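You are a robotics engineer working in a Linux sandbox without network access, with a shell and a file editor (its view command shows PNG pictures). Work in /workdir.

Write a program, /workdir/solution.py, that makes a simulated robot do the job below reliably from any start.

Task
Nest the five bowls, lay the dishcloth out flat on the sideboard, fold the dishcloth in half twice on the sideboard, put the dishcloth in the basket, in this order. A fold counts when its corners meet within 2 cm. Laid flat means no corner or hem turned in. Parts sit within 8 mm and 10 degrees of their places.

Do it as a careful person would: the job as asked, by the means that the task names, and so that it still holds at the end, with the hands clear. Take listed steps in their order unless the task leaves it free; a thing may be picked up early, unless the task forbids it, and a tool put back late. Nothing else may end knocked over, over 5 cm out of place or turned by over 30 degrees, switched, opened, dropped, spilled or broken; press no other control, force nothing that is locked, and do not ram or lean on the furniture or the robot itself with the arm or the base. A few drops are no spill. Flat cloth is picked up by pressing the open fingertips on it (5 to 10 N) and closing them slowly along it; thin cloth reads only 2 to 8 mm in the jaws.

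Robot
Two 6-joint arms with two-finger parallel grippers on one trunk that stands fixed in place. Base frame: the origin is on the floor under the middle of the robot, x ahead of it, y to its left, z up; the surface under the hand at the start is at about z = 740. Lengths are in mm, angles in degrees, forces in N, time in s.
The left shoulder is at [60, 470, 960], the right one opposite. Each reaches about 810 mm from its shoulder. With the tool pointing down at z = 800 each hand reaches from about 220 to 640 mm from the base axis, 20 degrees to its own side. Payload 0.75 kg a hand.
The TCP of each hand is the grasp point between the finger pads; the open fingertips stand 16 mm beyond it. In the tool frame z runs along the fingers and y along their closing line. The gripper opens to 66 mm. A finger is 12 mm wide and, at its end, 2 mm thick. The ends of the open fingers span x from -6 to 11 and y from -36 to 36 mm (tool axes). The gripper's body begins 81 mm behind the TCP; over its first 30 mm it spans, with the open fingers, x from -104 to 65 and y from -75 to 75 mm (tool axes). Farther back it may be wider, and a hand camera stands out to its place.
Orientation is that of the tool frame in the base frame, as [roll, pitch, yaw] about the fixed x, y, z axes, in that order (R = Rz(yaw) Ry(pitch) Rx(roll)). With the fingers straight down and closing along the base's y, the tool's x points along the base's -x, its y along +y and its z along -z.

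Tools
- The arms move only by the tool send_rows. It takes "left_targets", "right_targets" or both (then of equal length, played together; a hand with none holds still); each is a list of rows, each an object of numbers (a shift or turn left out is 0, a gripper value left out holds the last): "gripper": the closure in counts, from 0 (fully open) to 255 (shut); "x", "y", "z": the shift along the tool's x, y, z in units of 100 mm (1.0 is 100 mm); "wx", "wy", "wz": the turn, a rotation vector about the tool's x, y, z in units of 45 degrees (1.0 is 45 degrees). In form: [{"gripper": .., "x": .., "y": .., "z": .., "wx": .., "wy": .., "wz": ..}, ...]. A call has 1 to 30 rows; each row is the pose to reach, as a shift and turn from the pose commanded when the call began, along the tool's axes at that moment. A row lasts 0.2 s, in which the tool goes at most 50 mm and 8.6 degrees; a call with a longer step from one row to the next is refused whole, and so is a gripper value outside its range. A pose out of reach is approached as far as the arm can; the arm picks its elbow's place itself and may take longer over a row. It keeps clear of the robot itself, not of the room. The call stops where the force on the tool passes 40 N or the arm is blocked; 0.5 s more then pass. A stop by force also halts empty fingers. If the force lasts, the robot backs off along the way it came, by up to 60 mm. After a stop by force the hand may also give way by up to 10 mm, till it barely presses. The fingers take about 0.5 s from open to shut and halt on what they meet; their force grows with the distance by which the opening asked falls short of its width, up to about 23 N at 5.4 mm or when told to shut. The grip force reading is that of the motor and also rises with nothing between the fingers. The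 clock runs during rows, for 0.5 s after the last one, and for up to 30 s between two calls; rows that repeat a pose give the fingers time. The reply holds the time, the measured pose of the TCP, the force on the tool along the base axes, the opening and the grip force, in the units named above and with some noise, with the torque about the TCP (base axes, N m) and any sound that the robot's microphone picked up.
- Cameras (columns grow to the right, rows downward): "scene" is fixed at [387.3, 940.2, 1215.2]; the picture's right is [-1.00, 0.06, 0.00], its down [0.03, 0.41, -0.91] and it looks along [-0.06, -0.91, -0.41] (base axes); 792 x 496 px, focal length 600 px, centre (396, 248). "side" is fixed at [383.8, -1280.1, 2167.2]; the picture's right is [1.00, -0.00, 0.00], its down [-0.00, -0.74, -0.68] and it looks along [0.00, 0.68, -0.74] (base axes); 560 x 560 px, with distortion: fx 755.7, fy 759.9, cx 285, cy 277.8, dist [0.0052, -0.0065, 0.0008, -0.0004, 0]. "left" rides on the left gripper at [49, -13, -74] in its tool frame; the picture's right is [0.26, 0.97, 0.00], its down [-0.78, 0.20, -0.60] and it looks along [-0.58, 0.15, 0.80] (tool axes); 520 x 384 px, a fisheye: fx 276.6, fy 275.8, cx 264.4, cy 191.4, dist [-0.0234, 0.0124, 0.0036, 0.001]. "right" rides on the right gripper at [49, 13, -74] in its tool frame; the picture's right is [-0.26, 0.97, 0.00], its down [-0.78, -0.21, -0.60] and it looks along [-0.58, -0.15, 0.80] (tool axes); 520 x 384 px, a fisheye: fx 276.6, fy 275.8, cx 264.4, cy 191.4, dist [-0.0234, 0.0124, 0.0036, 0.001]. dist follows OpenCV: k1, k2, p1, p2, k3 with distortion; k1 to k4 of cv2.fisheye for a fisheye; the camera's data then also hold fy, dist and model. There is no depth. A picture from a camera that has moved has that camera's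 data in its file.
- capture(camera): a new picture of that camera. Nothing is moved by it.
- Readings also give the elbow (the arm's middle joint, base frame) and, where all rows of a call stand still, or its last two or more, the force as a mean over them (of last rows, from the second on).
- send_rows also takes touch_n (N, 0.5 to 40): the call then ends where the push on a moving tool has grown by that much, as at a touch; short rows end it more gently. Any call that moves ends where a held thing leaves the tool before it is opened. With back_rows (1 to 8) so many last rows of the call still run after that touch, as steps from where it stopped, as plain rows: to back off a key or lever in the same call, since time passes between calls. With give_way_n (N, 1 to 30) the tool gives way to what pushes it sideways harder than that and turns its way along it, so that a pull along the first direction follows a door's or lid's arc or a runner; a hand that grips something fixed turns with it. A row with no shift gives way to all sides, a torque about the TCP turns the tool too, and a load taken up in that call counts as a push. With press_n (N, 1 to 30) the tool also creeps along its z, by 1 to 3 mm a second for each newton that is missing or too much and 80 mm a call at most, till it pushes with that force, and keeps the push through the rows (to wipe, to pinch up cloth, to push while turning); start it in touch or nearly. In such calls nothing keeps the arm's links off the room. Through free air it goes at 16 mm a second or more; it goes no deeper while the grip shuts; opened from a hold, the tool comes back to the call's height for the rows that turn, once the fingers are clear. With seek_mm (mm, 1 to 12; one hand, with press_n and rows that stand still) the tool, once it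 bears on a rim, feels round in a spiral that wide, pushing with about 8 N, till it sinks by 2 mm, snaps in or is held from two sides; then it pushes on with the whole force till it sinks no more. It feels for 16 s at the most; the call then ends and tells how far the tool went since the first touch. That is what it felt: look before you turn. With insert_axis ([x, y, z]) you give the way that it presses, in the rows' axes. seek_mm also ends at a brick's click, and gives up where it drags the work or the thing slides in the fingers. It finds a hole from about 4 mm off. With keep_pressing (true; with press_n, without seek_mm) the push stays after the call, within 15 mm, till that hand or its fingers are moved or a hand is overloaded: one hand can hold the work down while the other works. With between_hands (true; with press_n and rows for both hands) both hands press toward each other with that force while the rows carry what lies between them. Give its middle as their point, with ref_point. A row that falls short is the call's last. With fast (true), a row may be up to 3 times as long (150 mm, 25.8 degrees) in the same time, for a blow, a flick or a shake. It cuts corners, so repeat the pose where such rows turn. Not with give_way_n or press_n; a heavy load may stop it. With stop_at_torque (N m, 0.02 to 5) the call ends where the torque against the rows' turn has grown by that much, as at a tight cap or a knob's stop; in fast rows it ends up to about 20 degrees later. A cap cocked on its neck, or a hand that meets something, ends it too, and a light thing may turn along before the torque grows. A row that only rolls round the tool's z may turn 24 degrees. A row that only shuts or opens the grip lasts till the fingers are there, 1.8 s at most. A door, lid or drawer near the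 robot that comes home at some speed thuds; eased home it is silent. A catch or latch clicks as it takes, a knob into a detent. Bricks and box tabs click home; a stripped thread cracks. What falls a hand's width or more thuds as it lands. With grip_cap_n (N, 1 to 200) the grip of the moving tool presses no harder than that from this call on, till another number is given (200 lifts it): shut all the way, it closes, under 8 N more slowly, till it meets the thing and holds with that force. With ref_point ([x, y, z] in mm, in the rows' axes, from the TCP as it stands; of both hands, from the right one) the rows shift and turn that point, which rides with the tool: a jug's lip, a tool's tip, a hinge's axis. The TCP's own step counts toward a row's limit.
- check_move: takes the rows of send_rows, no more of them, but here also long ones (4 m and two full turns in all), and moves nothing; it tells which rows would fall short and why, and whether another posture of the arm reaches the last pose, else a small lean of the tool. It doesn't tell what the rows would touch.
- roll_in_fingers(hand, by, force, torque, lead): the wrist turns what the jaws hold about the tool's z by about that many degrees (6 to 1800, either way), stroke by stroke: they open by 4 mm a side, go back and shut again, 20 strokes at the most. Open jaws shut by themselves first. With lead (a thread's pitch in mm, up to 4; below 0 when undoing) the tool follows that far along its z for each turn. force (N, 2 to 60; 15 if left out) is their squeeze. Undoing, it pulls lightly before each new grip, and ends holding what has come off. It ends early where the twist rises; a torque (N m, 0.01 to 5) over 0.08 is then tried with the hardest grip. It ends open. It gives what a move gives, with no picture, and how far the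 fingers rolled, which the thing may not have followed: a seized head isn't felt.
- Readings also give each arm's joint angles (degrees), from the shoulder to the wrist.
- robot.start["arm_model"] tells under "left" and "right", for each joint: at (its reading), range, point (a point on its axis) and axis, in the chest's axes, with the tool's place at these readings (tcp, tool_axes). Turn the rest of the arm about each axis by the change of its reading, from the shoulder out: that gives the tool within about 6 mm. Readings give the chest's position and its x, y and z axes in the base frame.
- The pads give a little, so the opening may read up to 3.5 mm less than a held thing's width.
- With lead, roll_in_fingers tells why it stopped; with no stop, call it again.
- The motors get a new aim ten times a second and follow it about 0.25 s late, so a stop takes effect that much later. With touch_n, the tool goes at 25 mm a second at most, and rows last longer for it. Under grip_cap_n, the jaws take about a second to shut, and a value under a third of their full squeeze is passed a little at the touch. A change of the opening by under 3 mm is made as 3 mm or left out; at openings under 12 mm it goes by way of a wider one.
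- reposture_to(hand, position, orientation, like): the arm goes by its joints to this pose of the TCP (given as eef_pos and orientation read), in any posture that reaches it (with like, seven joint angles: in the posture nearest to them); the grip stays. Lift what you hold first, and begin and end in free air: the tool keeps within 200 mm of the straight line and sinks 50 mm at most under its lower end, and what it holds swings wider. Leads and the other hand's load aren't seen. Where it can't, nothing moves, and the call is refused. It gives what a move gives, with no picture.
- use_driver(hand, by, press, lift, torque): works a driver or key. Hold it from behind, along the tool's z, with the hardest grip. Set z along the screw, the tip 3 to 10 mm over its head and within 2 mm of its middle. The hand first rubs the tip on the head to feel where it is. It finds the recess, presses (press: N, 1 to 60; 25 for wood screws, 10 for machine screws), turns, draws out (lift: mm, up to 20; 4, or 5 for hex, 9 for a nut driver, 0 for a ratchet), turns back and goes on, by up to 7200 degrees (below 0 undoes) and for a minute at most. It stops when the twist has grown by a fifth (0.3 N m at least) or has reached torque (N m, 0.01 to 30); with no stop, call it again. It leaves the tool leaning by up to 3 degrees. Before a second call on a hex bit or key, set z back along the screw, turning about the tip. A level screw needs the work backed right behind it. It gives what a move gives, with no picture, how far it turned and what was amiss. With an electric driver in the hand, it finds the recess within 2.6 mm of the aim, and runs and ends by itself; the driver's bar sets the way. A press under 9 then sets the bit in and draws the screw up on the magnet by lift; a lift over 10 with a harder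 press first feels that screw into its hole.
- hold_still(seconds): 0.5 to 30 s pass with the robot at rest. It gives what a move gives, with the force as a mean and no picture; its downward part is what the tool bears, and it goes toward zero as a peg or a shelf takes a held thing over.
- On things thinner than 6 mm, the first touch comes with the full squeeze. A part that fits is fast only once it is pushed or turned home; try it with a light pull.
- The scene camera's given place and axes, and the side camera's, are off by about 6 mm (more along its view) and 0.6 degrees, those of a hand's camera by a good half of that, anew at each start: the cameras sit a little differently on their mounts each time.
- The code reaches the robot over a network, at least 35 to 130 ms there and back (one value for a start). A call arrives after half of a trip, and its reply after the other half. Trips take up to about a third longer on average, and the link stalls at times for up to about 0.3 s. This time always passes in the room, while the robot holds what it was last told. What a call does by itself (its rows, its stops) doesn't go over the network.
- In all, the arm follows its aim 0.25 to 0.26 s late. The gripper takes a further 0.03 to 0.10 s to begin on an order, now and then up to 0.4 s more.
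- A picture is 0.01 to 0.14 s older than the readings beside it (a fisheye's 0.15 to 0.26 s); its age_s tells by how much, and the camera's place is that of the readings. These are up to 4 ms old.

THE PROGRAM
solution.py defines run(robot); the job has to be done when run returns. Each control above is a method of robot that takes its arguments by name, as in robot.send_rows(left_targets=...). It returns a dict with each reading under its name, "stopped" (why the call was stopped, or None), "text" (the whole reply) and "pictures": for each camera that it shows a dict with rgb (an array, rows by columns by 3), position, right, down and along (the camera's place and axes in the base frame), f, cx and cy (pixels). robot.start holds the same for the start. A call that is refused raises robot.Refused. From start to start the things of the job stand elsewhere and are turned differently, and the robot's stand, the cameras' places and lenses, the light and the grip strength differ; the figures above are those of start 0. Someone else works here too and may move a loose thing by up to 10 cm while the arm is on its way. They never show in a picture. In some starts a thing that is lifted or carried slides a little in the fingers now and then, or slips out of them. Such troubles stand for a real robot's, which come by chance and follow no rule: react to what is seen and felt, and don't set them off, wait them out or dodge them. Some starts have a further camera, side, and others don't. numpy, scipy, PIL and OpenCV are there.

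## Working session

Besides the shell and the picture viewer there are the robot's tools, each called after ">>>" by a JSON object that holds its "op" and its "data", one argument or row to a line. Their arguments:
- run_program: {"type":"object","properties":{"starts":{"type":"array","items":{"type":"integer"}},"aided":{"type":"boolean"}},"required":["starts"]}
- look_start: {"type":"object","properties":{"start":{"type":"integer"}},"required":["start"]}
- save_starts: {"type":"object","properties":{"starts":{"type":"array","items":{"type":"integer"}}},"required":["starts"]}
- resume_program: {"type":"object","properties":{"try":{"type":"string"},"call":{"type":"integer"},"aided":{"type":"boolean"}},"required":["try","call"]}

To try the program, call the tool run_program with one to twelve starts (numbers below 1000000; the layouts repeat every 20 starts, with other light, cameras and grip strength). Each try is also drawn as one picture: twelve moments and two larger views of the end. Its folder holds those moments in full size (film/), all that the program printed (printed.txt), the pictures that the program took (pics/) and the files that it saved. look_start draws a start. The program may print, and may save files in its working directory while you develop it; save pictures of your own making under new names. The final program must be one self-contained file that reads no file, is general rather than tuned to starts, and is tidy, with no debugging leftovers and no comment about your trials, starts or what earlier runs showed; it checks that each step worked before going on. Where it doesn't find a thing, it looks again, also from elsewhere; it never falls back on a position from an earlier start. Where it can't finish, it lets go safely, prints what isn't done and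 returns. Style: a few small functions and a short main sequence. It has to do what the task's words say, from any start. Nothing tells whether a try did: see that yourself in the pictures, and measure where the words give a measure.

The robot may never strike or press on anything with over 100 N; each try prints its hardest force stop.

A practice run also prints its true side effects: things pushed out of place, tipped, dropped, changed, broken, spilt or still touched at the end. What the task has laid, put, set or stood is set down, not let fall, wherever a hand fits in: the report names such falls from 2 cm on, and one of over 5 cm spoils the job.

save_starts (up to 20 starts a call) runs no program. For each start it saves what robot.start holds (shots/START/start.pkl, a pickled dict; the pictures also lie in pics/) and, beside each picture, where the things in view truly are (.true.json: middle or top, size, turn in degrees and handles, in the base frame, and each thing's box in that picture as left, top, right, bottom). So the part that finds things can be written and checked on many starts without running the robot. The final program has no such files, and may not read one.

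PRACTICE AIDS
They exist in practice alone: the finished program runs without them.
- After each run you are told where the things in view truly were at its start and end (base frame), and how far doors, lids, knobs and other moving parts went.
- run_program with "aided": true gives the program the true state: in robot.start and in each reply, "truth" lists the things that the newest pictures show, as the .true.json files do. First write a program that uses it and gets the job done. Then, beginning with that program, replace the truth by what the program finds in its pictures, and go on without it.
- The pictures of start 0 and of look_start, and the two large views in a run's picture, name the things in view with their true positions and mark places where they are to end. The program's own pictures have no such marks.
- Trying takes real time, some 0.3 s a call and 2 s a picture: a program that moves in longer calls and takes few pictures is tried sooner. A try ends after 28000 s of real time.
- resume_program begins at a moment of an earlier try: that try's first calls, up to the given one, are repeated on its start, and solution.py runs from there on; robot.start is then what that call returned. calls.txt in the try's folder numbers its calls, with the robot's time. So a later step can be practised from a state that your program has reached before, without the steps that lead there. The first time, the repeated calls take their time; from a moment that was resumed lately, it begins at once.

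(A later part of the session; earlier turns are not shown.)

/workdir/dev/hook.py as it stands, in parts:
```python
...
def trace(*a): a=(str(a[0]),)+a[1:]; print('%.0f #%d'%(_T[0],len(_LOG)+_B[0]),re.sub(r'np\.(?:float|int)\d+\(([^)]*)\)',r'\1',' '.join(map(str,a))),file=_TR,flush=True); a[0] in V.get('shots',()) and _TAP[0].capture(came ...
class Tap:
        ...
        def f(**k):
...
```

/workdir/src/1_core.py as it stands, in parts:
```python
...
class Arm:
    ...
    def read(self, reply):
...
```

```bash
cd /workdir && cat dev/st.py dev/bk.py; ls runs/100_start165/pics | tail -22; for s in 164 165 166 168 169 171 172 175; do echo == $s; grep -E "hover| low |nosed|scooped" runs/100_start$s/trace.txt | cut -c1-150 | tail -n +2; done
```

```text
# st.py run n_scene n_hand starts... : per start a row of the last scene crops and hand pictures
import sys,glob,cv2,numpy as np
run=sys.argv[1]; sel=sys.argv[2].split(','); rows=[]
for s in sys.argv[3:]:
    d='runs/%s_start%s/pics/'%(run,s); L=[]
    for c in sel:
        f=sorted(glob.glob(d+'*_%s.png'%dict(s='scene',l='left',r='right')[c[0]]))[-int(c[1:])]; im=cv2.imread(f)
        im=im[70:370,190:565] if c[0]=='s' else im[0:352,40:480]
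        im=cv2.resize(im,(325,260),interpolation=cv2.INTER_CUBIC); im=(255*(im/255.)**0.75).astype(np.uint8)
        cv2.putText(im,s+' '+f.split('/')[-1][:-4],(5,16),0,0.5,(0,255,255),1); L.append(im)
    rows.append(np.hstack(L))
cv2.imwrite('v/a.jpg',np.vstack(rows),[cv2.IMWRITE_JPEG_QUALITY,90])
# head - base offset (x,y) through the basket step
import re,glob,sys,numpy as np
for r in sorted(sum([glob.glob('runs/%s_start*'%b) for b in sys.argv[1:]],[])):
    t=open(r+'/trace.txt').read()
    if 'checkpoint fold2' not in t: continue
    t=t[t.index('checkpoint fold2'):]; out=[]
    for l in t.split('\n'):
        m=re.search(r'SPREAD (\S+) at (\[.*?\]) (\[\[.*\]\])',l)
        if not m: continue
        C=np.array(eval(m[3])); k=l.split()[1 if l.startswith('check') else 2]; o=(C[0]+C[3]-C[1]-C[2])/2; g=C[3]-C[0]
        e=re.search(r'OUTLINE \[(.*?)\] \[.*?\] (\S+)',l); w=re.search(r'scooped (\S+)',l)
        out.append('%s%s %d,%d(%d,%d)'%(k[:2],'[%s a%s]'%(','.join(x.rstrip('.') for x in e[1].split()),(int(e[2])+45)%90-45) if e else '[%s]'%w[1] if w else '',o[0],o[1],g[0],g[1]) if not(e and len(out)==1) else '[%s a%s]'%(','.join(x.rstrip('.') for x in e[1].split()),(int(e[2])+45)%90-45))
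        last=m[1]
    print(r[5:8],r[-3:],*out,last)
358_left.json
358_left.png
362_scene.json
362_scene.png
364_left.json
364_left.png
389_left.json
389_left.png
397_left.json
397_left.png
435_right.json
435_right.png
437_right.json
437_right.png
451_right.json
451_right.png
452_right.json
452_right.png
464_scene.json
464_scene.png
469_right.json
469_right.png
== 164
456 #299 hover 490 [440. 102. 743.] [[-4.0, -4.0], [4.0, -15.0]] | GAPS [3, -8, -2] [8, -11, -1] NL [498, 75, 818] NR [436, 98, 742] top 826 open 0.28
462 #305 hover 464.4142135623731 [440. 101. 743.] [[-4.0, -3.0], [4.0, -14.0]] | SPREAD 89.0 at [457, 82, 780] [[15, -6, 40], [-21, 16, -38], [-13, 4,
471 #312 low [425.  72. 755.] | SPREAD 30.5 at [437, 88, 753] [[-4, -4, 12], [-2, 12, -10], [6, 2, -12], [-1, -10, 10]] top 772 open 0.25
538 #353 nosed [0.8 0.5 0.5] | SPREAD 48.1 at [430, 108, 741] [[-8, 24, 0], [1, -11, 0], [9, -21, 0], [-1, 9, 1]] top 766 open 0.28
547 #361 scooped 3.3 [-1.3  4.3  4.2] | SPREAD 48.7 at [430, 108, 742] [[-7, 24, 0], [1, -11, 0], [9, -22, 0], [-3, 8, 2]] top 785 open 0.26
== 165
481 #346 hover 490 [437. 106. 743.] [[-9.0, 4.0], [1.0, -7.0]] | GAPS [5, -8, -4] [10, -11, -1] NL [494, 79, 819] NR [428, 110, 742] top 824 open 0.30
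489 #354 hover 460.6773714571099 [436. 108. 743.] [[-8.0, 2.0], [2.0, -9.0]] | GAPS [5, -8, -3] [10, -11, -1] NL [464, 79, 818] NR [428, 110, 742] top
505 #368 low [420.  80. 753.] | SPREAD 34.2 at [428, 100, 752] [[-2, -4, 12], [-6, 15, -10], [6, 3, -10], [2, -13, 8]] top 769 open 0.26
566 #405 nosed [ 1.  -0.   0.6] | SPREAD 15.6 at [438, 114, 742] [[4, 0, -1], [-6, 2, -1], [4, -8, -1], [-4, 5, 2]] top 772 open 0.24
568 #407 scooped 9.4 [-2.6  6.   2.5] | SPREAD 16.7 at [438, 114, 742] [[5, 0, -1], [-6, 2, -1], [5, -8, -1], [-5, 5, 2]] top 774 open 0.25
== 166
436 #312 hover 490 [478.  91. 743.] [[-30.0, 20.0], [-4.0, 0.0]] | GAPS [2, -10, -4] [26, -20, -1] NL [506, 82, 814] NR [448, 111, 742] top 818 open 0
448 #323 low [453.  62. 755.] | SPREAD 51.4 at [463, 89, 751] [[7, -7, 11], [-20, 22, -8], [5, 4, -10], [8, -18, 8]] top 791 open 0.26
509 #361 nosed [-0.4  1.   0.4] | SPREAD 35.7 at [464, 112, 742] [[11, 10, 0], [-24, 2, 0], [4, -16, 0], [8, 4, 2]] top 771 open 0.28
516 #368 scooped 8.4 [-3.4  0.3 -2. ] | SPREAD 34.7 at [464, 112, 742] [[10, 10, 0], [-24, 3, 0], [4, -16, 0], [8, 4, 2]] top 783 open 0.26
== 168
428 #294 hover 490 [457.  97. 743.] [[-11.0, -0.0], [-3.0, -1.0]] | GAPS [4, -5, -1] [8, -1, -2] NL [498, 74, 811] NR [446, 97, 743] top 823 open 0.29
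440 #304 low [442.  70. 753.] | SPREAD 24.6 at [452, 85, 750] [[0, -5, 8], [-6, 8, -6], [2, 5, -10], [4, -9, 8]] top 784 open 0.26
500 #340 nosed [ 0.7 -0.2  0.6] | SPREAD 15.6 at [458, 90, 744] [[6, -2, 0], [-10, 2, -1], [-2, 0, -3], [6, 0, 3]] top 776 open 0.25
503 #343 scooped 4.1 [-4.4  3.8  2.2] | SPREAD 14.3 at [457, 90, 743] [[6, -2, -1], [-8, 1, -1], [0, 0, -2], [3, 0, 3]] top 774 open 0.25
== 169
457 #324 hover 490 [465. 107. 743.] [[3.0, -3.0], [4.0, -5.0]] | SPREAD 87.8 at [486, 87, 778] [[16, -13, 38], [-18, 17, -36], [-17, 15, -38], [18, -1
468 #333 low [450.  79. 754.] | SPREAD 27.1 at [467, 94, 752] [[-3, -4, 12], [1, 9, -9], [2, 7, -11], [-1, -11, 9]] top 780 open 0.27
529 #370 nosed [ 0.5 -0.5 -1.3] | SPREAD 9.2 at [470, 103, 743] [[-3, 4, 0], [2, 1, -1], [3, -1, -2], [-1, -4, 4]] top 780 open 0.26
537 #377 scooped 3.1 [3.3 2.7 3.7] | SPREAD 15.0 at [470, 101, 744] [[-3, 5, -1], [2, 2, -1], [3, 1, -3], [-1, -9, 4]] top 788 open 0.25
== 171
442 #303 hover 490 [476.  53. 743.] [[-49.0, 45.0], [-38.0, 32.0]] | GAPS [8, -9, -1] [11, -13, -1] NL [507, 82, 820] NR [427, 98, 742] top 828 open 0
450 #309 low [450.  25. 754.] | SPREAD 82.0 at [451, 65, 754] [[16, -22, 13], [-25, 32, -12], [-15, 20, -13], [23, -30, 12]] top 794 open 0.26
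513 #347 nosed [ 0.3 -0.9  0.4] | SPREAD 85.0 at [449, 66, 751] [[19, -20, 12], [-26, 33, -9], [-15, 21, -10], [22, -35, 8]] top 790 open 0.27
515 #349 scooped 3.2 [-0.1  0.9  2.1] | SPREAD 88.2 at [449, 65, 752] [[20, -19, 11], [-26, 34, -10], [-15, 22, -11], [22, -37, 11]] top 789 open 0.27
== 172
441 #309 hover 490 [449. 100. 743.] [[-12.0, 2.0], [0.0, -3.0]] | GAPS [-2, -10, -5] [12, -5, -2] NL [510, 72, 815] NR [437, 102, 743] top 827 open 0.
445 #314 hover 472.85865800681756 [449.  99. 743.] [[-12.0, 3.0], [-0.0, -2.0]] | GAPS [-1, -10, -4] [12, -5, -2] NL [492, 72, 814] NR [437, 102, 743]
460 #327 low [434.  74. 750.] | SPREAD 30.9 at [446, 86, 748] [[8, -4, 8], [-12, 11, -4], [-2, 5, -7], [6, -12, 4]] top 787 open 0.26
516 #361 nosed [ 0.1  0.5 -1.2] | SPREAD 20.0 at [448, 96, 744] [[7, -4, 1], [-12, 2, -1], [0, -2, -3], [6, 4, 2]] top 781 open 0.26
526 #371 scooped 9.6 [-0.2  2.6 -2. ] | SPREAD 18.9 at [449, 96, 744] [[6, -3, 2], [-12, 2, -1], [0, -3, -3], [5, 4, 2]] top 790 open 0.23
== 175
433 #287 hover 490 [439. 104. 743.] [[3.0, 1.0], [8.0, -6.0]] | GAPS [5, -11, -5] [5, -7, -2] NL [511, 78, 817] NR [442, 105, 743] top 824 open 0.31
441 #295 hover 463.33729048545 [439. 105. 743.] [[3.0, -0.0], [8.0, -7.0]] | GAPS [5, -11, -5] [5, -7, -2] NL [484, 78, 819] NR [442, 105, 743] top 82
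453 #305 low [413.  77. 755.] | SPREAD 31.6 at [439, 96, 752] [[-3, -3, 12], [-2, 13, -9], [4, 5, -11], [2, -14, 7]] top 769 open 0.25
517 #344 nosed [ 0.4 -0.7 -0.2] | SPREAD 12.2 at [444, 106, 744] [[-3, 3, 0], [1, 2, 0], [5, -6, -2], [-2, 1, 4]] top 766 open 0.26
528 #354 scooped 3.8 [-3.4  1.5 -2.1] | SPREAD 12.4 at [445, 106, 744] [[-3, 4, 0], [1, 2, -1], [5, -6, -3], [-3, 0, 3]] top 780 open 0.23
```

```bash
cd /workdir && python3 - <<'E'
import glob,cv2,numpy as np,re
def pics(s,c): return sorted(glob.glob('runs/100_start%s/pics/*_%s.png'%(s,c)))
rows=[]
for s in (170,173,174,171):
    t=open('runs/100_start%s/trace.txt'%s).read()
    L=pics(s,'left'); sc=pics(s,'scene')
    # first left picture after the 'round' scene + 1 (in)
    n=int(sc[0].split('/')[-1][:3]) if len(sc) else 0
    n=[int(f.split('/')[-1][:3]) for f in sc if int(f.split('/')[-1][:3])>0][0]
    after=[f for f in L if int(f.split('/')[-1][:3])>n]
    rows.append(cv2.imread(after[1]))
im=np.vstack([np.hstack(rows[:2]),np.hstack(rows[2:])]); im=(255*(im/255.)**0.75).astype(np.uint8)
cv2.imwrite('v/a.jpg',im)
E
```

```text
(no output)
```

View /workdir/v/a.jpg

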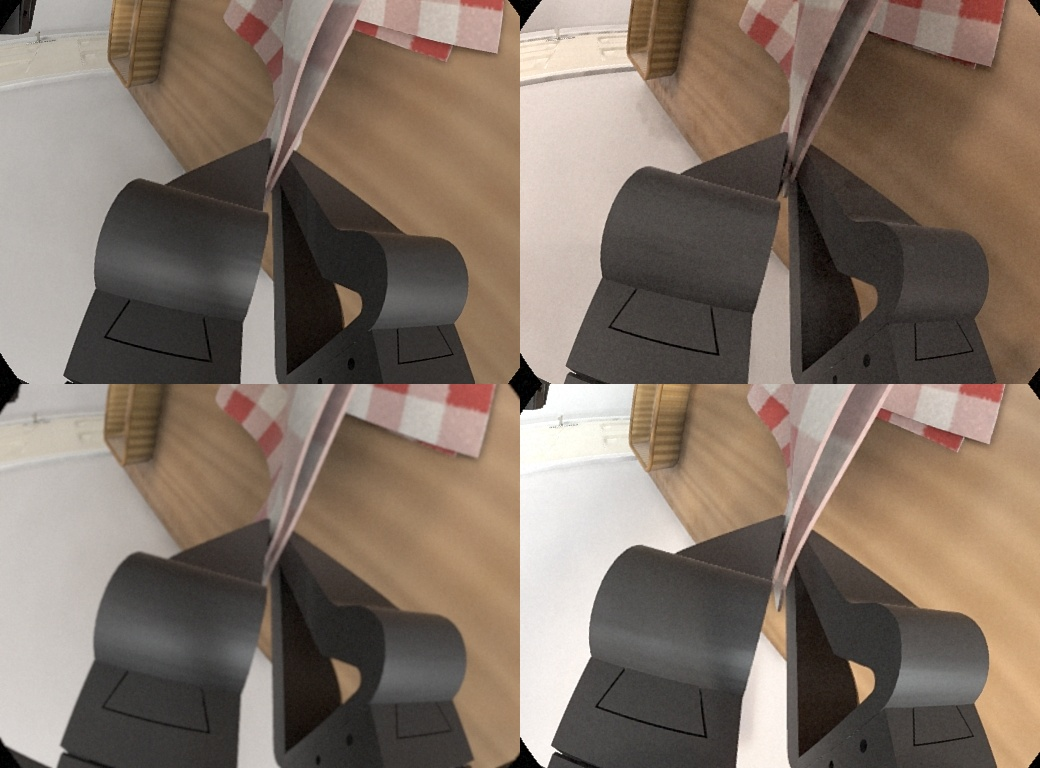

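```bash
cd /workdir && ls runs/099_start152/; for r in 099 100; do for d in runs/${r}_start*; do echo -n "${d: -3} "; grep -E " (spread|hang|turn) " $d/trace.txt | tail -3 | sed -E 's/^[0-9]+ #[0-9]+ //; s/top.*//; s/\| GAPS//; s/, /,/g' | tr '\n' ' '; echo; done; done | cut -c1-260
```

```text
calls.txt
cmd.pkl
film
film.png
flat.pkl
fold1.pkl
log.pkl
pics
printed.txt
slid.pkl
solution.py
trace.txt
152 hang  [17,-3,2] [11,3,0] NL [501,130,761] NR [499,-229,763]  
153 spread 118  [3,-7,-3] [3,0,2] NL [487,120,887] NR [482,-152,741]  hang  [3,-6,-4] [-4,-7,-6] NL [488,201,1088] NR [479,203,754]  turn [460. -81. 877.]  [3,-7,-4] [2,-2,-2] NL [485,-68,888] NR [466,96,743]  
154 spread 126  [5,-4,0] [2,2,1] NL [486,124,886] NR [475,-163,741]  hang  [5,-4,-1] [-5,-42,-3] NL [487,204,1088] NR [485,200,746]  turn [472. -81. 879.]  [5,-4,-1] [1,0,-2] NL [487,-65,887] NR [492,113,743]  
155 spread 113  [4,-15,-10] [1,-2,2] NL [472,133,880] NR [472,-156,741]  hang  [4,-13,-12] [6,-20,0] NL [476,213,1080] NR [418,174,741]  turn [461. -76. 865.]  [4,-15,-9] [5,-10,-2] NL [473,-57,877] NR [414,115,743]  
156 hang  [9,-2,4] [29,2,3] NL [491,140,761] NR [495,-219,763]  
157 hang  [16,-3,4] [17,0,3] NL [499,137,762] NR [503,-222,761]  
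158 hang  [19,-4,4] [19,-1,3] NL [498,131,762] NR [498,-228,759]  
159 hang  [11,-2,3] [19,-1,4] NL [498,134,759] NR [497,-225,763]  
160 hang  [13,-12,-3] [16,0,4] NL [489,129,764] NR [498,-227,759]  
161 spread 114  [1,-9,-5] [2,0,2] NL [470,125,883] NR [462,-157,741]  hang  [2,-8,-7] [-11,-29,-1] NL [471,207,1082] NR [438,203,742]  turn [459. -80. 876.]  [2,-9,-5] [1,-4,-2] NL [468,-64,881] NR [423,111,743]  
162 hang  [13,-2,2] [23,2,2] NL [498,134,760] NR [499,-223,762]  
163 spread 114  [1,-14,-7] [2,0,2] NL [478,130,880] NR [471,-154,741]  hang  [3,-12,-9] [-7,-15,0] NL [481,211,1080] NR [417,179,741]  turn [460. -79. 868.]  [2,-13,-7] [4,-14,-1] NL [476,-63,881] NR [404,110,742]  
164 spread 115  [5,-6,-1] [1,0,2] NL [472,117,889] NR [472,-153,741]  hang  [6,-7,-2] [5,-15,-1] NL [472,202,1090] NR [442,196,750]  turn [462. -81. 880.]  [5,-7,-2] [8,-11,-1] NL [469,-69,891] NR [436,98,742]  
165 spread 118  [3,-9,-3] [1,-1,2] NL [470,123,886] NR [467,-159,741]  hang  [4,-8,-6] [2,-36,-5] NL [472,208,1088] NR [448,217,746]  turn [463. -81. 879.]  [4,-8,-4] [10,-11,-1] NL [468,-65,889] NR [428,109,742]  
166 spread 109  [1,-12,-3] [1,0,2] NL [474,127,884] NR [465,-155,741]  hang  [2,-11,-5] [-1,-33,-8] NL [478,211,1088] NR [467,232,754]  turn [454. -84. 882.]  [1,-11,-4] [25,-20,-1] NL [472,-65,890] NR [448,110,742]  
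167 
168 spread 116  [4,-5,-1] [1,2,1] NL [473,119,883] NR [471,-155,741]  hang  [3,-5,-2] [6,-26,-5] NL [475,202,1083] NR [452,216,749]  turn [462. -80. 881.]  [4,-5,-1] [8,-2,-2] NL [472,-70,887] NR [446,97,743]  
169 spread 120  [1,-7,-2] [2,2,1] NL [480,120,884] NR [476,-161,741]  hang  [1,-6,-4] [-4,-16,-4] NL [482,201,1086] NR [467,198,746]  turn [465. -81. 879.]  [1,-6,-3] [1,-3,-2] NL [479,-70,889] NR [468,103,743]  
170 spread 105  [3,-6,-1] [2,1,1] NL [475,119,886] NR [469,-156,741]  hang  [4,-7,-2] [2,-26,-7] NL [473,204,1086] NR [444,211,750]  turn [451. -81. 880.]  [4,-7,-1] [16,-21,0] NL [471,-69,887] NR [417,107,741]  
171 spread 105  [8,-10,-2] [3,-1,2] NL [470,126,890] NR [472,-149,741]  hang  [7,-9,-4] [-2,-15,-4] NL [473,209,1092] NR [438,196,749]  turn [452. -83. 877.]  [7,-9,-1] [11,-13,-1] NL [469,-64,891] NR [427,97,742]  
172 spread 111  [-2,-10,-5] [2,-1,2] NL [480,117,882] NR [470,-154,741]  hang  [-2,-9,-6] [0,-27,-8] NL [484,202,1079] NR [456,210,749]  turn [457. -80. 875.]  [-2,-10,-5] [12,-6,-2] NL [476,-71,881] NR [437,102,743]  
173 spread 116  [5,-5,-1] [2,2,1] NL [479,127,889] NR [480,-156,741]  hang  [6,-4,-2] [-5,-18,-4] NL [481,210,1088] NR [458,206,745]  turn [465. -78. 876.]  [6,-4,0] [4,-7,-1] NL [480,-62,887] NR [440,100,742]  
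174 spread 109  [3,-9,-2] [2,0,2] NL [480,121,882] NR [473,-154,741]  hang  [4,-8,-4] [-3,-4,-5] NL [481,200,1085] NR [447,191,746]  turn [453. -83. 879.]  [3,-9,-2] [5,-10,-1] NL [480,-72,882] NR [437,104,742]  
175 spread 110  [4,-12,-5] [-3,-4,1] NL [480,125,887] NR [480,-155,741]  hang  [5,-11,-6] [-11,-31,-3] NL [480,208,1086] NR [447,201,744]  turn [454. -80. 880.]  [5,-12,-4] [5,-8,-2] NL [478,-65,888] NR [442,105,743]  
```

```bash
cd /workdir && sed -n '/^def take_corner/,/^def leave_quarter/p' runs/099_start153/solution.py | cut -c1-190; grep -A6 "^def vary" runs/099_start153/solution.py; for s in 153 154; do grep -E " (V|raised|round|in) " runs/099_start$s/trace.txt | cut -c1-200; done
```

```text
def take_corner(body):
    """Take the hanging corners by their faces and spread the end level; its span."""
    left, right = body.arms
    top, corner = right.goal[0], raised_corner(body)
    hem = unit(corner - top - [0, 18, 0])
    normal = unit(np.cross(at(STRIP + [123, 0, 0]) - corner, hem))
    inward = np.cross(hem, normal)
    square = np.column_stack([-hem, -normal, inward])
    grip = corner - INSET[0] * hem + INSET[1] * inward
    grip[2] = max(grip[2], TOP + 6 + 28 * abs(normal[2]))
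    for twist in range(0, 60, 2):
        axes = square @ turn([0, -twist, 0])
        if grip[2] + ((HAND - TIP) @ axes[2]).min() > TOP + 12:
            break
    body.go({left: [(grip - 42 * axes[:, 2], axes)]}, speed=60, width=56, rest=0)
    body.go({left: [(grip, axes)]}, speed=40, tolerance=1.5)
    trace("round", twist, hem.round(2), normal.round(2), truly(body))
    body.fingers([left], 0, rows=7)
    body.tighten([left])
    trace("in", left.width, ((true_corners()[[0, 3]] - left.pose[0]) @ -square[:, [0, 2]]).round().astype(int).tolist(), truly(body))
    body.look(left)
    check_hold([left])
    span, start = np.linalg.norm(grip - top) + 2, right.goal

    def station(share):
        pose = between(start, crease_hold(at((350, 112), 150), 55, 3), share)
        way = unit(grip - top + share * ([span, -3, -8] - grip + top))
        return {right: pose, left: (pose[0] + span * way, between((grip, axes), corner_hold(grip), share)[1])}

    carry(body, [station(share) for share in (0.25, 0.5, 0.75, 1)], speed=60)
    trace("spread", round(span), truly(body))
    return span


def base_corner(body):
    """Corner and heading of the half that lies on the sideboard, as the left hand sees them under it."""
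    plan = Plan(body.look(body.left), body)
    corner = plan.corner(45)
    near = plan.points[np.linalg.norm(plan.points - corner[:2], axis=1) < 65]
    return corner, (cv2.minAreaRect(near.astype(np.float32))[2] + 45) % 90 - 45


def lay_over(body, span):
    """Hang the strip, lay its lower half down and bring the held end back over it; the quarter's middle."""
    left, right = body.arms

    def station(y, height, lean, dip=38, roll=3, x=350 + span, heading=0):
        spin, point = turn(heading * UP), at((x, y), height)
        return {right: (point + spin @ [-span, 3, 8], spin @ crease_hold(point, lean, roll)[1]),
                left: (point, spin @ corner_hold(point, dip)[1])}

    carry(body, [station(118, 210, 70, 42), station(135, 290, 85, 45), station(195, 336, 95, 48)], speed=80)
    trace("hang", truly(body))
    carry(body, [station(*each) for each in ((125, 316, 95, 48), (55, 296, 95, 48), (15, 270, 92, 46),
                                             (-25, 235, 90, 44), (-60, 195, 85, 42), (-80, 143, 80))])
    trace("turn", left.pose[0].round(), truly(body))
    carry(body, [station(152 * np.sin(np.radians(angle)) - 74, 135 * np.cos(np.radians(angle)) + 12, lean, roll=roll)
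                 for angle, lean, roll in ((15, 68, 0), (35, 52, -3), (55, 38, 0), (67, 32, 6))], speed=60, tolerance=1.5)
    base, heading = base_corner(body)
    trace("hover", base.round(), round(heading), (true_corners()[[1, 2]] - base)[:, :2].round().tolist(), truly(body))
    x, y, _ = base - turn(heading * UP) @ INSET
    carry(body, [station(y - 2, 35, 26, 38, 12, x, heading)], speed=50, tolerance=1.5)
    carry(body, [station(y, 14, 25, 38, 15, x, heading)], speed=40, tolerance=1.5)
    trace("low", left.pose[0].round(), truly(body))
    release(body, [right])
    trace("rfree", truly(body))
    pin = at(base - (48, 55, 0), 7), pointing(0, 35, 80)
    travel(body, right, shifted(pin, [0, -15, 45]), clearance=60, width=OPEN, rest=2)
    body.look(right)
    body.go({right: [shifted(pin, 14 * UP)]}, speed=60, width=3, rest=2, tolerance=2)
    body.go({right: [pin]}, speed=30, press=3, rest=2)
    trace("pinned", (right.pose[0] - pin[0]).round(), truly(body))
    body.go({left: [shifted(left.goal, 3 * UP)]}, width=10, rest=3)
    body.go({left: [shifted(left.goal, [0, back, up]) for back, up in ((22, 2), (40, 20), (50, 70))]}, speed=40)
    trace("out", truly(body))
    body.go({right: [shifted(pin, 60 * UP)]}, speed=50)
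    travel(body, left, ASIDE, rest=0)
    return at(base - [BREADTH / 4, LENGTH / 4, 0])


# ---------------------------------------------------------------- putting it in the basket

def put_in_basket(body, point):
    """Take the quarter near a point by its crease and draw it over the basket's rim."""
    arm = body.right
    basket, turned = find_basket(body)
    plan = Plan(overlook(body, arm, point + [10, 25, 0], 280), body, 5)
    middle, heading = check_fold(plan, (BREADTH / 2, LENGTH / 2))
    crease = Plan(plan.view, body, 14).edge(middle, heading - 90)
    spot, entry = at(crease + V['deep'] * level(heading + 90), V['low']), basket + 150 * level(turned + 90)

    def hold(point, height, heading, lean):
        return at(point, height), pointing(heading, lean, heading + 90)

    scoop(body, arm, hold(spot, V['low'], heading, V['lean']), V['open'], V['back'] * level(heading - 90))
    way = [hold(crease, 25, heading, 35), hold((spot + entry) / 2 + [12, 0, 0], 50, turned, 35)]
    way += [hold(basket + ahead * level(turned - 90) + [aside, 0, 0], height, turned, lean)
            for ahead, aside, height, lean in ((-150, 8, 78, 30), (-70, 5, 78, 30), (0, 0, 68, 22),
                                               (48, 0, 38, 8), (77, 0, 14, 0))]
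    carry(body, [{arm: pose} for pose in way[:-1]], speed=50, tolerance=3)
    trace("rim", truly(body))
    carry(body, [{arm: way[-1]}], speed=50)
    release(body, [arm])
    middle = check_fold(Plan(overlook(body, arm, basket - [20, 10, 0], 280), body, 12), (BREADTH / 2, LENGTH / 2))[0]
    if apart(middle, basket) > 35:
        raise Unfinished("the dishcloth is not wholly in the basket")
# ---------------------------------------------------------------- the job

def do_job(body):
    for arm in body.arms:
        body.begin(arm)
    calibrate(body)
    trace([arm.offset.round(1).tolist() for arm in body.arms], round(body.front, 1), round(body.wall, 1))
    nest_bowls(body)
    make_room(body)
    checkpoint(body, "slid")
    corners = lay_flat(body)
    checkpoint(body, "flat", corners)
    fold_once(body, corners)
    checkpoint(body, "fold1")
    raise_end(body)
    quarter = lay_over(body, take_corner(body))
    checkpoint(body, "fold2", quarter)
    put_in_basket(body, quarter)


def run(robot):
    body = Body(robot)
    try:
        do_job(body)
    except (Unfinished, robot.Refused) as why:
        trace("UNFINISHED", why)
        print(f"Not done: {why}.")
    let_go(body, body.arms)

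# ---- development hook
import pickle, os, sys, traceback, time, re
_LOG=[]; _T=[0.0]; _B=[0]; _TR=open('trace.txt','w'); _TAP=[None]; _VIEWS=[]; _CMD=[]
np.set_printoptions(linewidth=200,suppress=True)
def trace(*a): a=(str(a[0]),)+a[1:]; print('%.0f #%d'%(_T[0],len(_LOG)+_B[0]),re.sub(r'np\.(?:float|int)\d+\(([^)]*)\)',r'\1',' '.join(map(str,a))),file=_TR,flush=True); a[0] in V.get('shots
class Tap:
    def __init__(s,robot): s.robot=robot; s.start=robot.start; s.Refused=robot.Refused; s.truth=robot.start.get('truth'); _TAP[0]=s; s.cloth=None
    def __getattr__(s,n):
        def f(**k):
            r=getattr(s.robot,n)(**k)
            _T[0]=r.get('t',_T[0]); s.truth=r.get('truth',s.truth)
            s.cloth=next((t for t in s.truth or [] if t['name']=='dishcloth'),s.cloth)
            _LOG.append((n,{a:b for a,b in k.items() if 'targets' not in a},{a:b for a,b in r.items() if a!='pictures'}))
            if r.get('stopped') or n!='capture':
                extra=[l for l in r['text'].split('\n') if not l.startswith(('t:','left_','right_','chest')) and 'joints allow' not in l and not l.startswith('stops so far') and 'mean' not i
                if extra: trace('!!',n,' | '.join(extra)[:200])
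            return r
        return f
def truly(body=None,point=None):
    t=_TAP[0].cloth
    if t is None: return ''
    T=np.array(t['own_corners'])
    if point is not None:
        i=np.linalg.norm(T[:,:2]-point[:2],axis=1).argmin(); return 'err%d %s'%(i,(point-T[i])[:2].round().astype(int).tolist())
    spread=max(np.linalg.norm(p-q) for p in T for q in T); I=lambda x:np.round(x).astype(int).tolist()
    if spread<90: s='SPREAD %.1f at %s %s'%(spread,I(T.mean(0)),I(T-T.mean(0)))
    elif max(np.linalg.norm(T[3]-T[0]),np.linalg.norm(T[2]-T[1]))<90: s='GAPS %s %s NL %s NR %s'%(I(T[3]-T[0]),I(T[2]-T[1]),I(T[0]),I(T[1]))
    else: s=str(I(T))
    return '| %s top %d open %.2f'%(s,t['top_z'],t['lies_open'])
_look=Body.look
def _look2(self,arm):
    v=_look(self,arm); _VIEWS.append((len(_LOG),arm.name,v.joints,v.width,v.eye,v.axes,v.tool)); return v
Body.look=_look2
def scene(body): body.robot.capture(camera='scene')
def checkpoint(body,name,*things):
    st=dict(call=len(_LOG)+_B[0],arms=[dict(a.__dict__) for a in body.arms],front=body.front,wall=body.wall,bowls=[b.place for b in body.bowls],things=things)
    pickle.dump(st,open(name+'.pkl','wb')); trace('checkpoint',name,truly())
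def restore(robot,path):
    st=pickle.load(open(path,'rb')); body=Body.__new__(Body); body.robot=robot
    body.arms=tuple(Arm.__new__(Arm) for _ in range(2)); body.left,body.right=body.arms
    for a,d in zip(body.arms,st['arms']): a.__dict__.update(d)
    body.front,body.wall=st['front'],st['wall']; _B[0]=st['call']; body.bowls=bowl_set()
    for b,p in zip(body.bowls,st['bowls']): b.place=p
    return body,st['things']
_send=Body.send
def _send2(self,commands,grip=None,**o):
    r=_send(self,commands,grip,**o)
    for a in commands: _CMD.append((len(_LOG)+_B[0],a.name,a.command,a.aim,a.joints,a.force,a.width))
    return r
Body.send=_send2
main=run
def run(robot):
    try:
        vary(robot); main(Tap(robot))
    except Exception:
        trace(traceback.format_exc()[-900:]); print(traceback.format_exc()[-300:])
    pickle.dump((_LOG,_VIEWS),open('log.pkl','wb')); pickle.dump(_CMD,open('cmd.pkl','wb'))
def lot(robot,n): return int(robot.start['pictures']['scene']['rgb'].astype(int).sum())%n if 'scene' in robot.start.get('pictures',{}) else 0
V={}
def here(): return int(os.getcwd().split('start')[-1].split('_')[0].split('/')[0])
def resumed(robot,batch,name):
    trace(os.getcwd(),time.time()); return restore(robot,'/workdir/runs/%s_start%d/%s.pkl'%(batch,here(),name))
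def true_corners(): return np.array(_TAP[0].cloth['own_corners']) if _TAP[0].cloth else np.zeros((4,3))
def vary(robot):
    k=here()
    V.update(lift=[(52,-28,122,42,-3),(54,-32,135,46,-3),(54,-36,150,50,-3),(54,-44,168,55,-2)][k%4],shots=('round','turn'),deep=20,low=4,lean=45,open=40,back=30)
    trace('V',dict(lift=V['lift'][2]))
def mend(corner):
    T=true_corners()[[0,3]].mean(0)
    return corner if np.linalg.norm(T-corner)<11 or not T.any() else T
def vary(robot):
    k=here()
    V.update(lift=[(52,-28,122,42,-3),(54,-32,135,46,-3),(54,-36,150,50,-3),(54,-44,168,55,-2)][k%4],shots=('round','turn'),deep=20,low=4,lean=45,open=40,back=30)
    trace('V',dict(lift=V['lift'][2]))
def mend(corner):
    T=true_corners()[[0,3]].mean(0)
    return corner if np.linalg.norm(T-corner)<11 or not T.any() else T
0 #0 V {'lift': 135}
74 #44 !! send_rows stopped in row 5 (left hand): the held thing left the tool; the commanded pose is now the measured one
400 #279 raised | GAPS [10, -6, 0] [3, -1, 2] NL [418, 142, 762] NR [483, -205, 741] top 886 open 0.38
412 #288 round 26 [ 0.14  0.33 -0.93] [0.94 0.24 0.22] | GAPS [10, -7, 0] [3, -1, 2] NL [417, 143, 757] NR [482, -205, 741] top 881 open 0.39
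415 #290 in 2.7 [[16, 25], [15, 15]] | GAPS [7, -9, -1] [3, -1, 2] NL [427, 147, 760] NR [482, -205, 741] top 881 open 0.39
0 #0 V {'lift': 150}
368 #256 raised | GAPS [9, -3, -1] [2, 2, 1] NL [451, 153, 782] NR [480, -200, 741] top 891 open 0.40
377 #262 round 12 [ 0.42  0.41 -0.81] [ 0.89 -0.01  0.45] | GAPS [9, -3, -1] [2, 2, 1] NL [451, 153, 784] NR [480, -200, 741] top 893 open 0.40
380 #264 in 2.5 [[11, 23], [14, 18]] | GAPS [4, -3, -4] [1, 2, 1] NL [457, 152, 789] NR [480, -198, 741] top 894 open 0.41
```

```bash
cd /workdir && python3 dev/st.py 100 s2,s1,r5,r4,r3,r2 165 166 172 175
```

```text
(no output)
```

View /workdir/v/a.jpg

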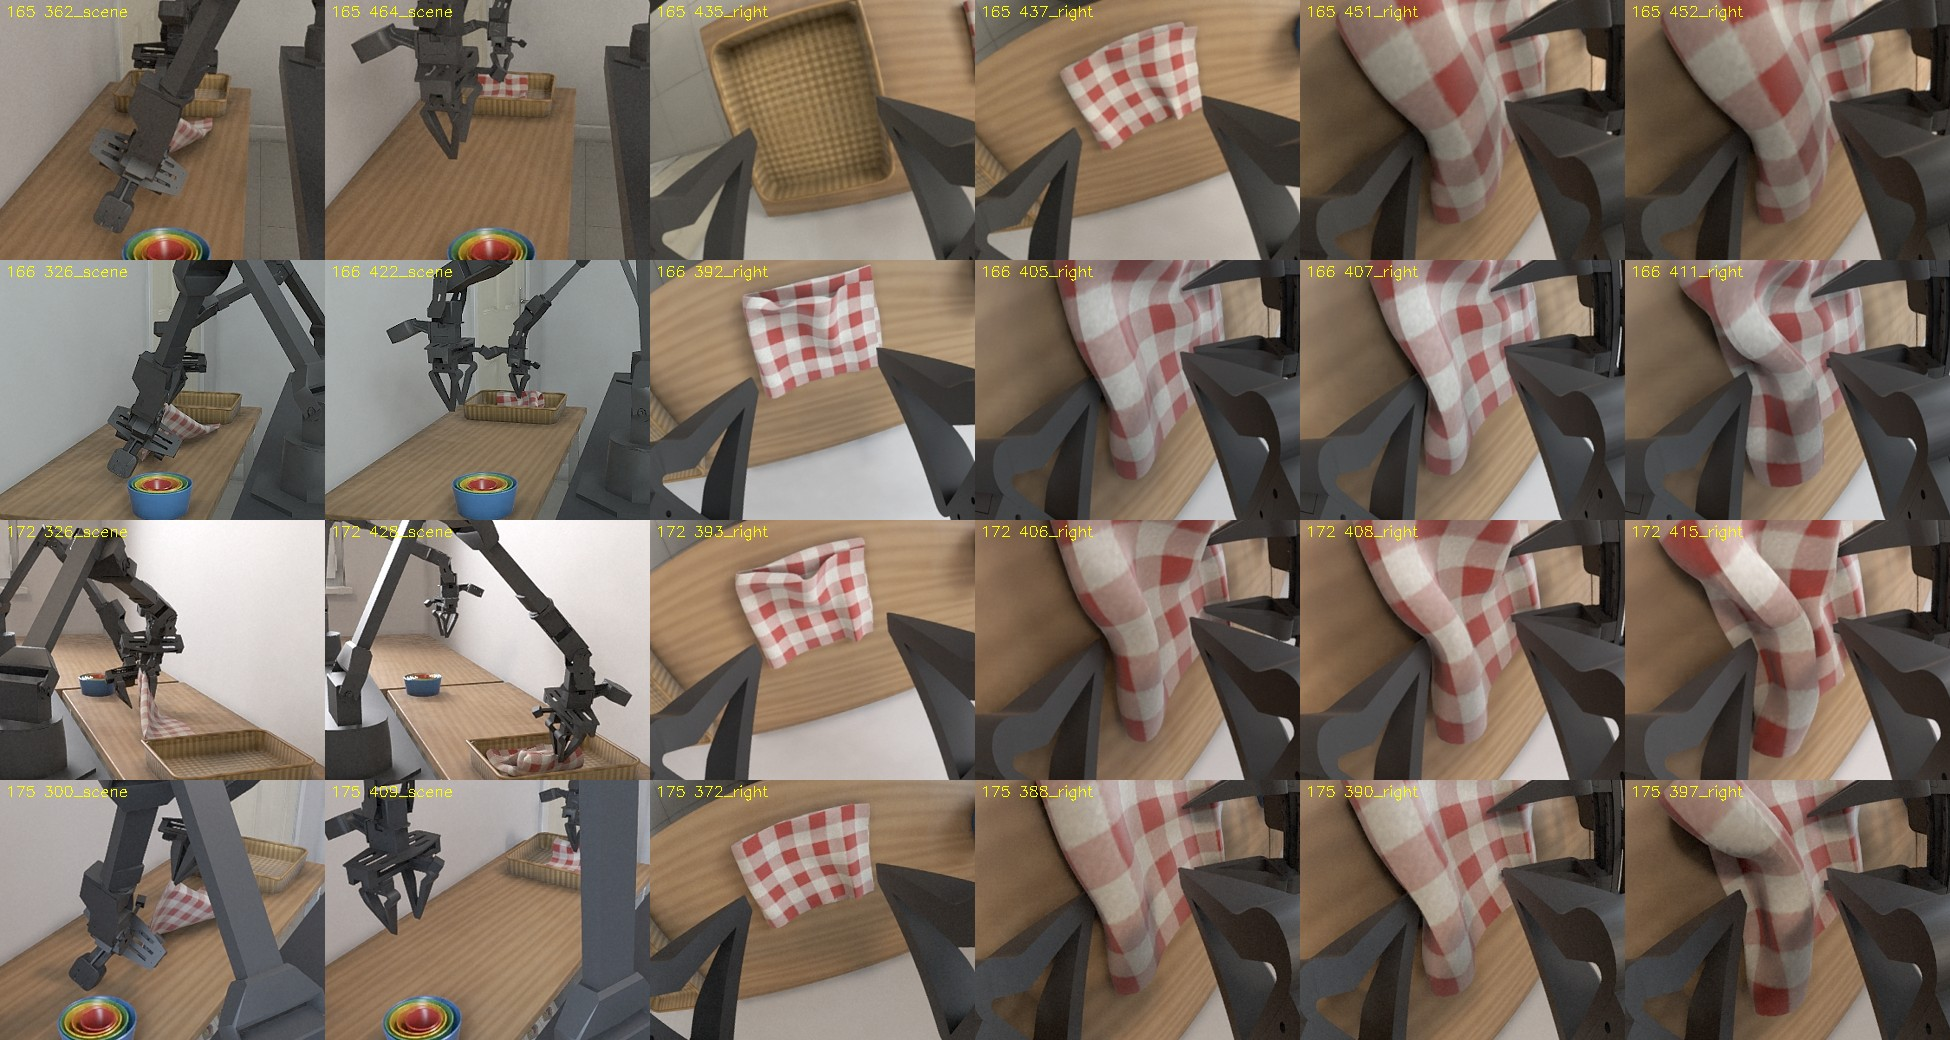

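```bash
cd /workdir && python3 - <<'E'
import glob,cv2,numpy as np,re
def pics(s,c): return sorted(glob.glob('runs/100_start%s/pics/*_%s.png'%(s,c)))
T=[]
for s in (164,165,166,168,169,172,175,171):
    R=pics(s,'right'); im=cv2.imread(R[-1])[10:230,110:390]; im=cv2.resize(im,None,fx=1.6,fy=1.6,interpolation=cv2.INTER_CUBIC)
    cv2.putText(im,str(s),(5,16),0,0.6,(0,255,255),1); T.append(im)
im=np.vstack([np.hstack(T[:4]),np.hstack(T[4:])]); im=(255*(im/255.)**0.75).astype(np.uint8)
cv2.imwrite('v/a.jpg',im)
E
```

```text
(no output)
```

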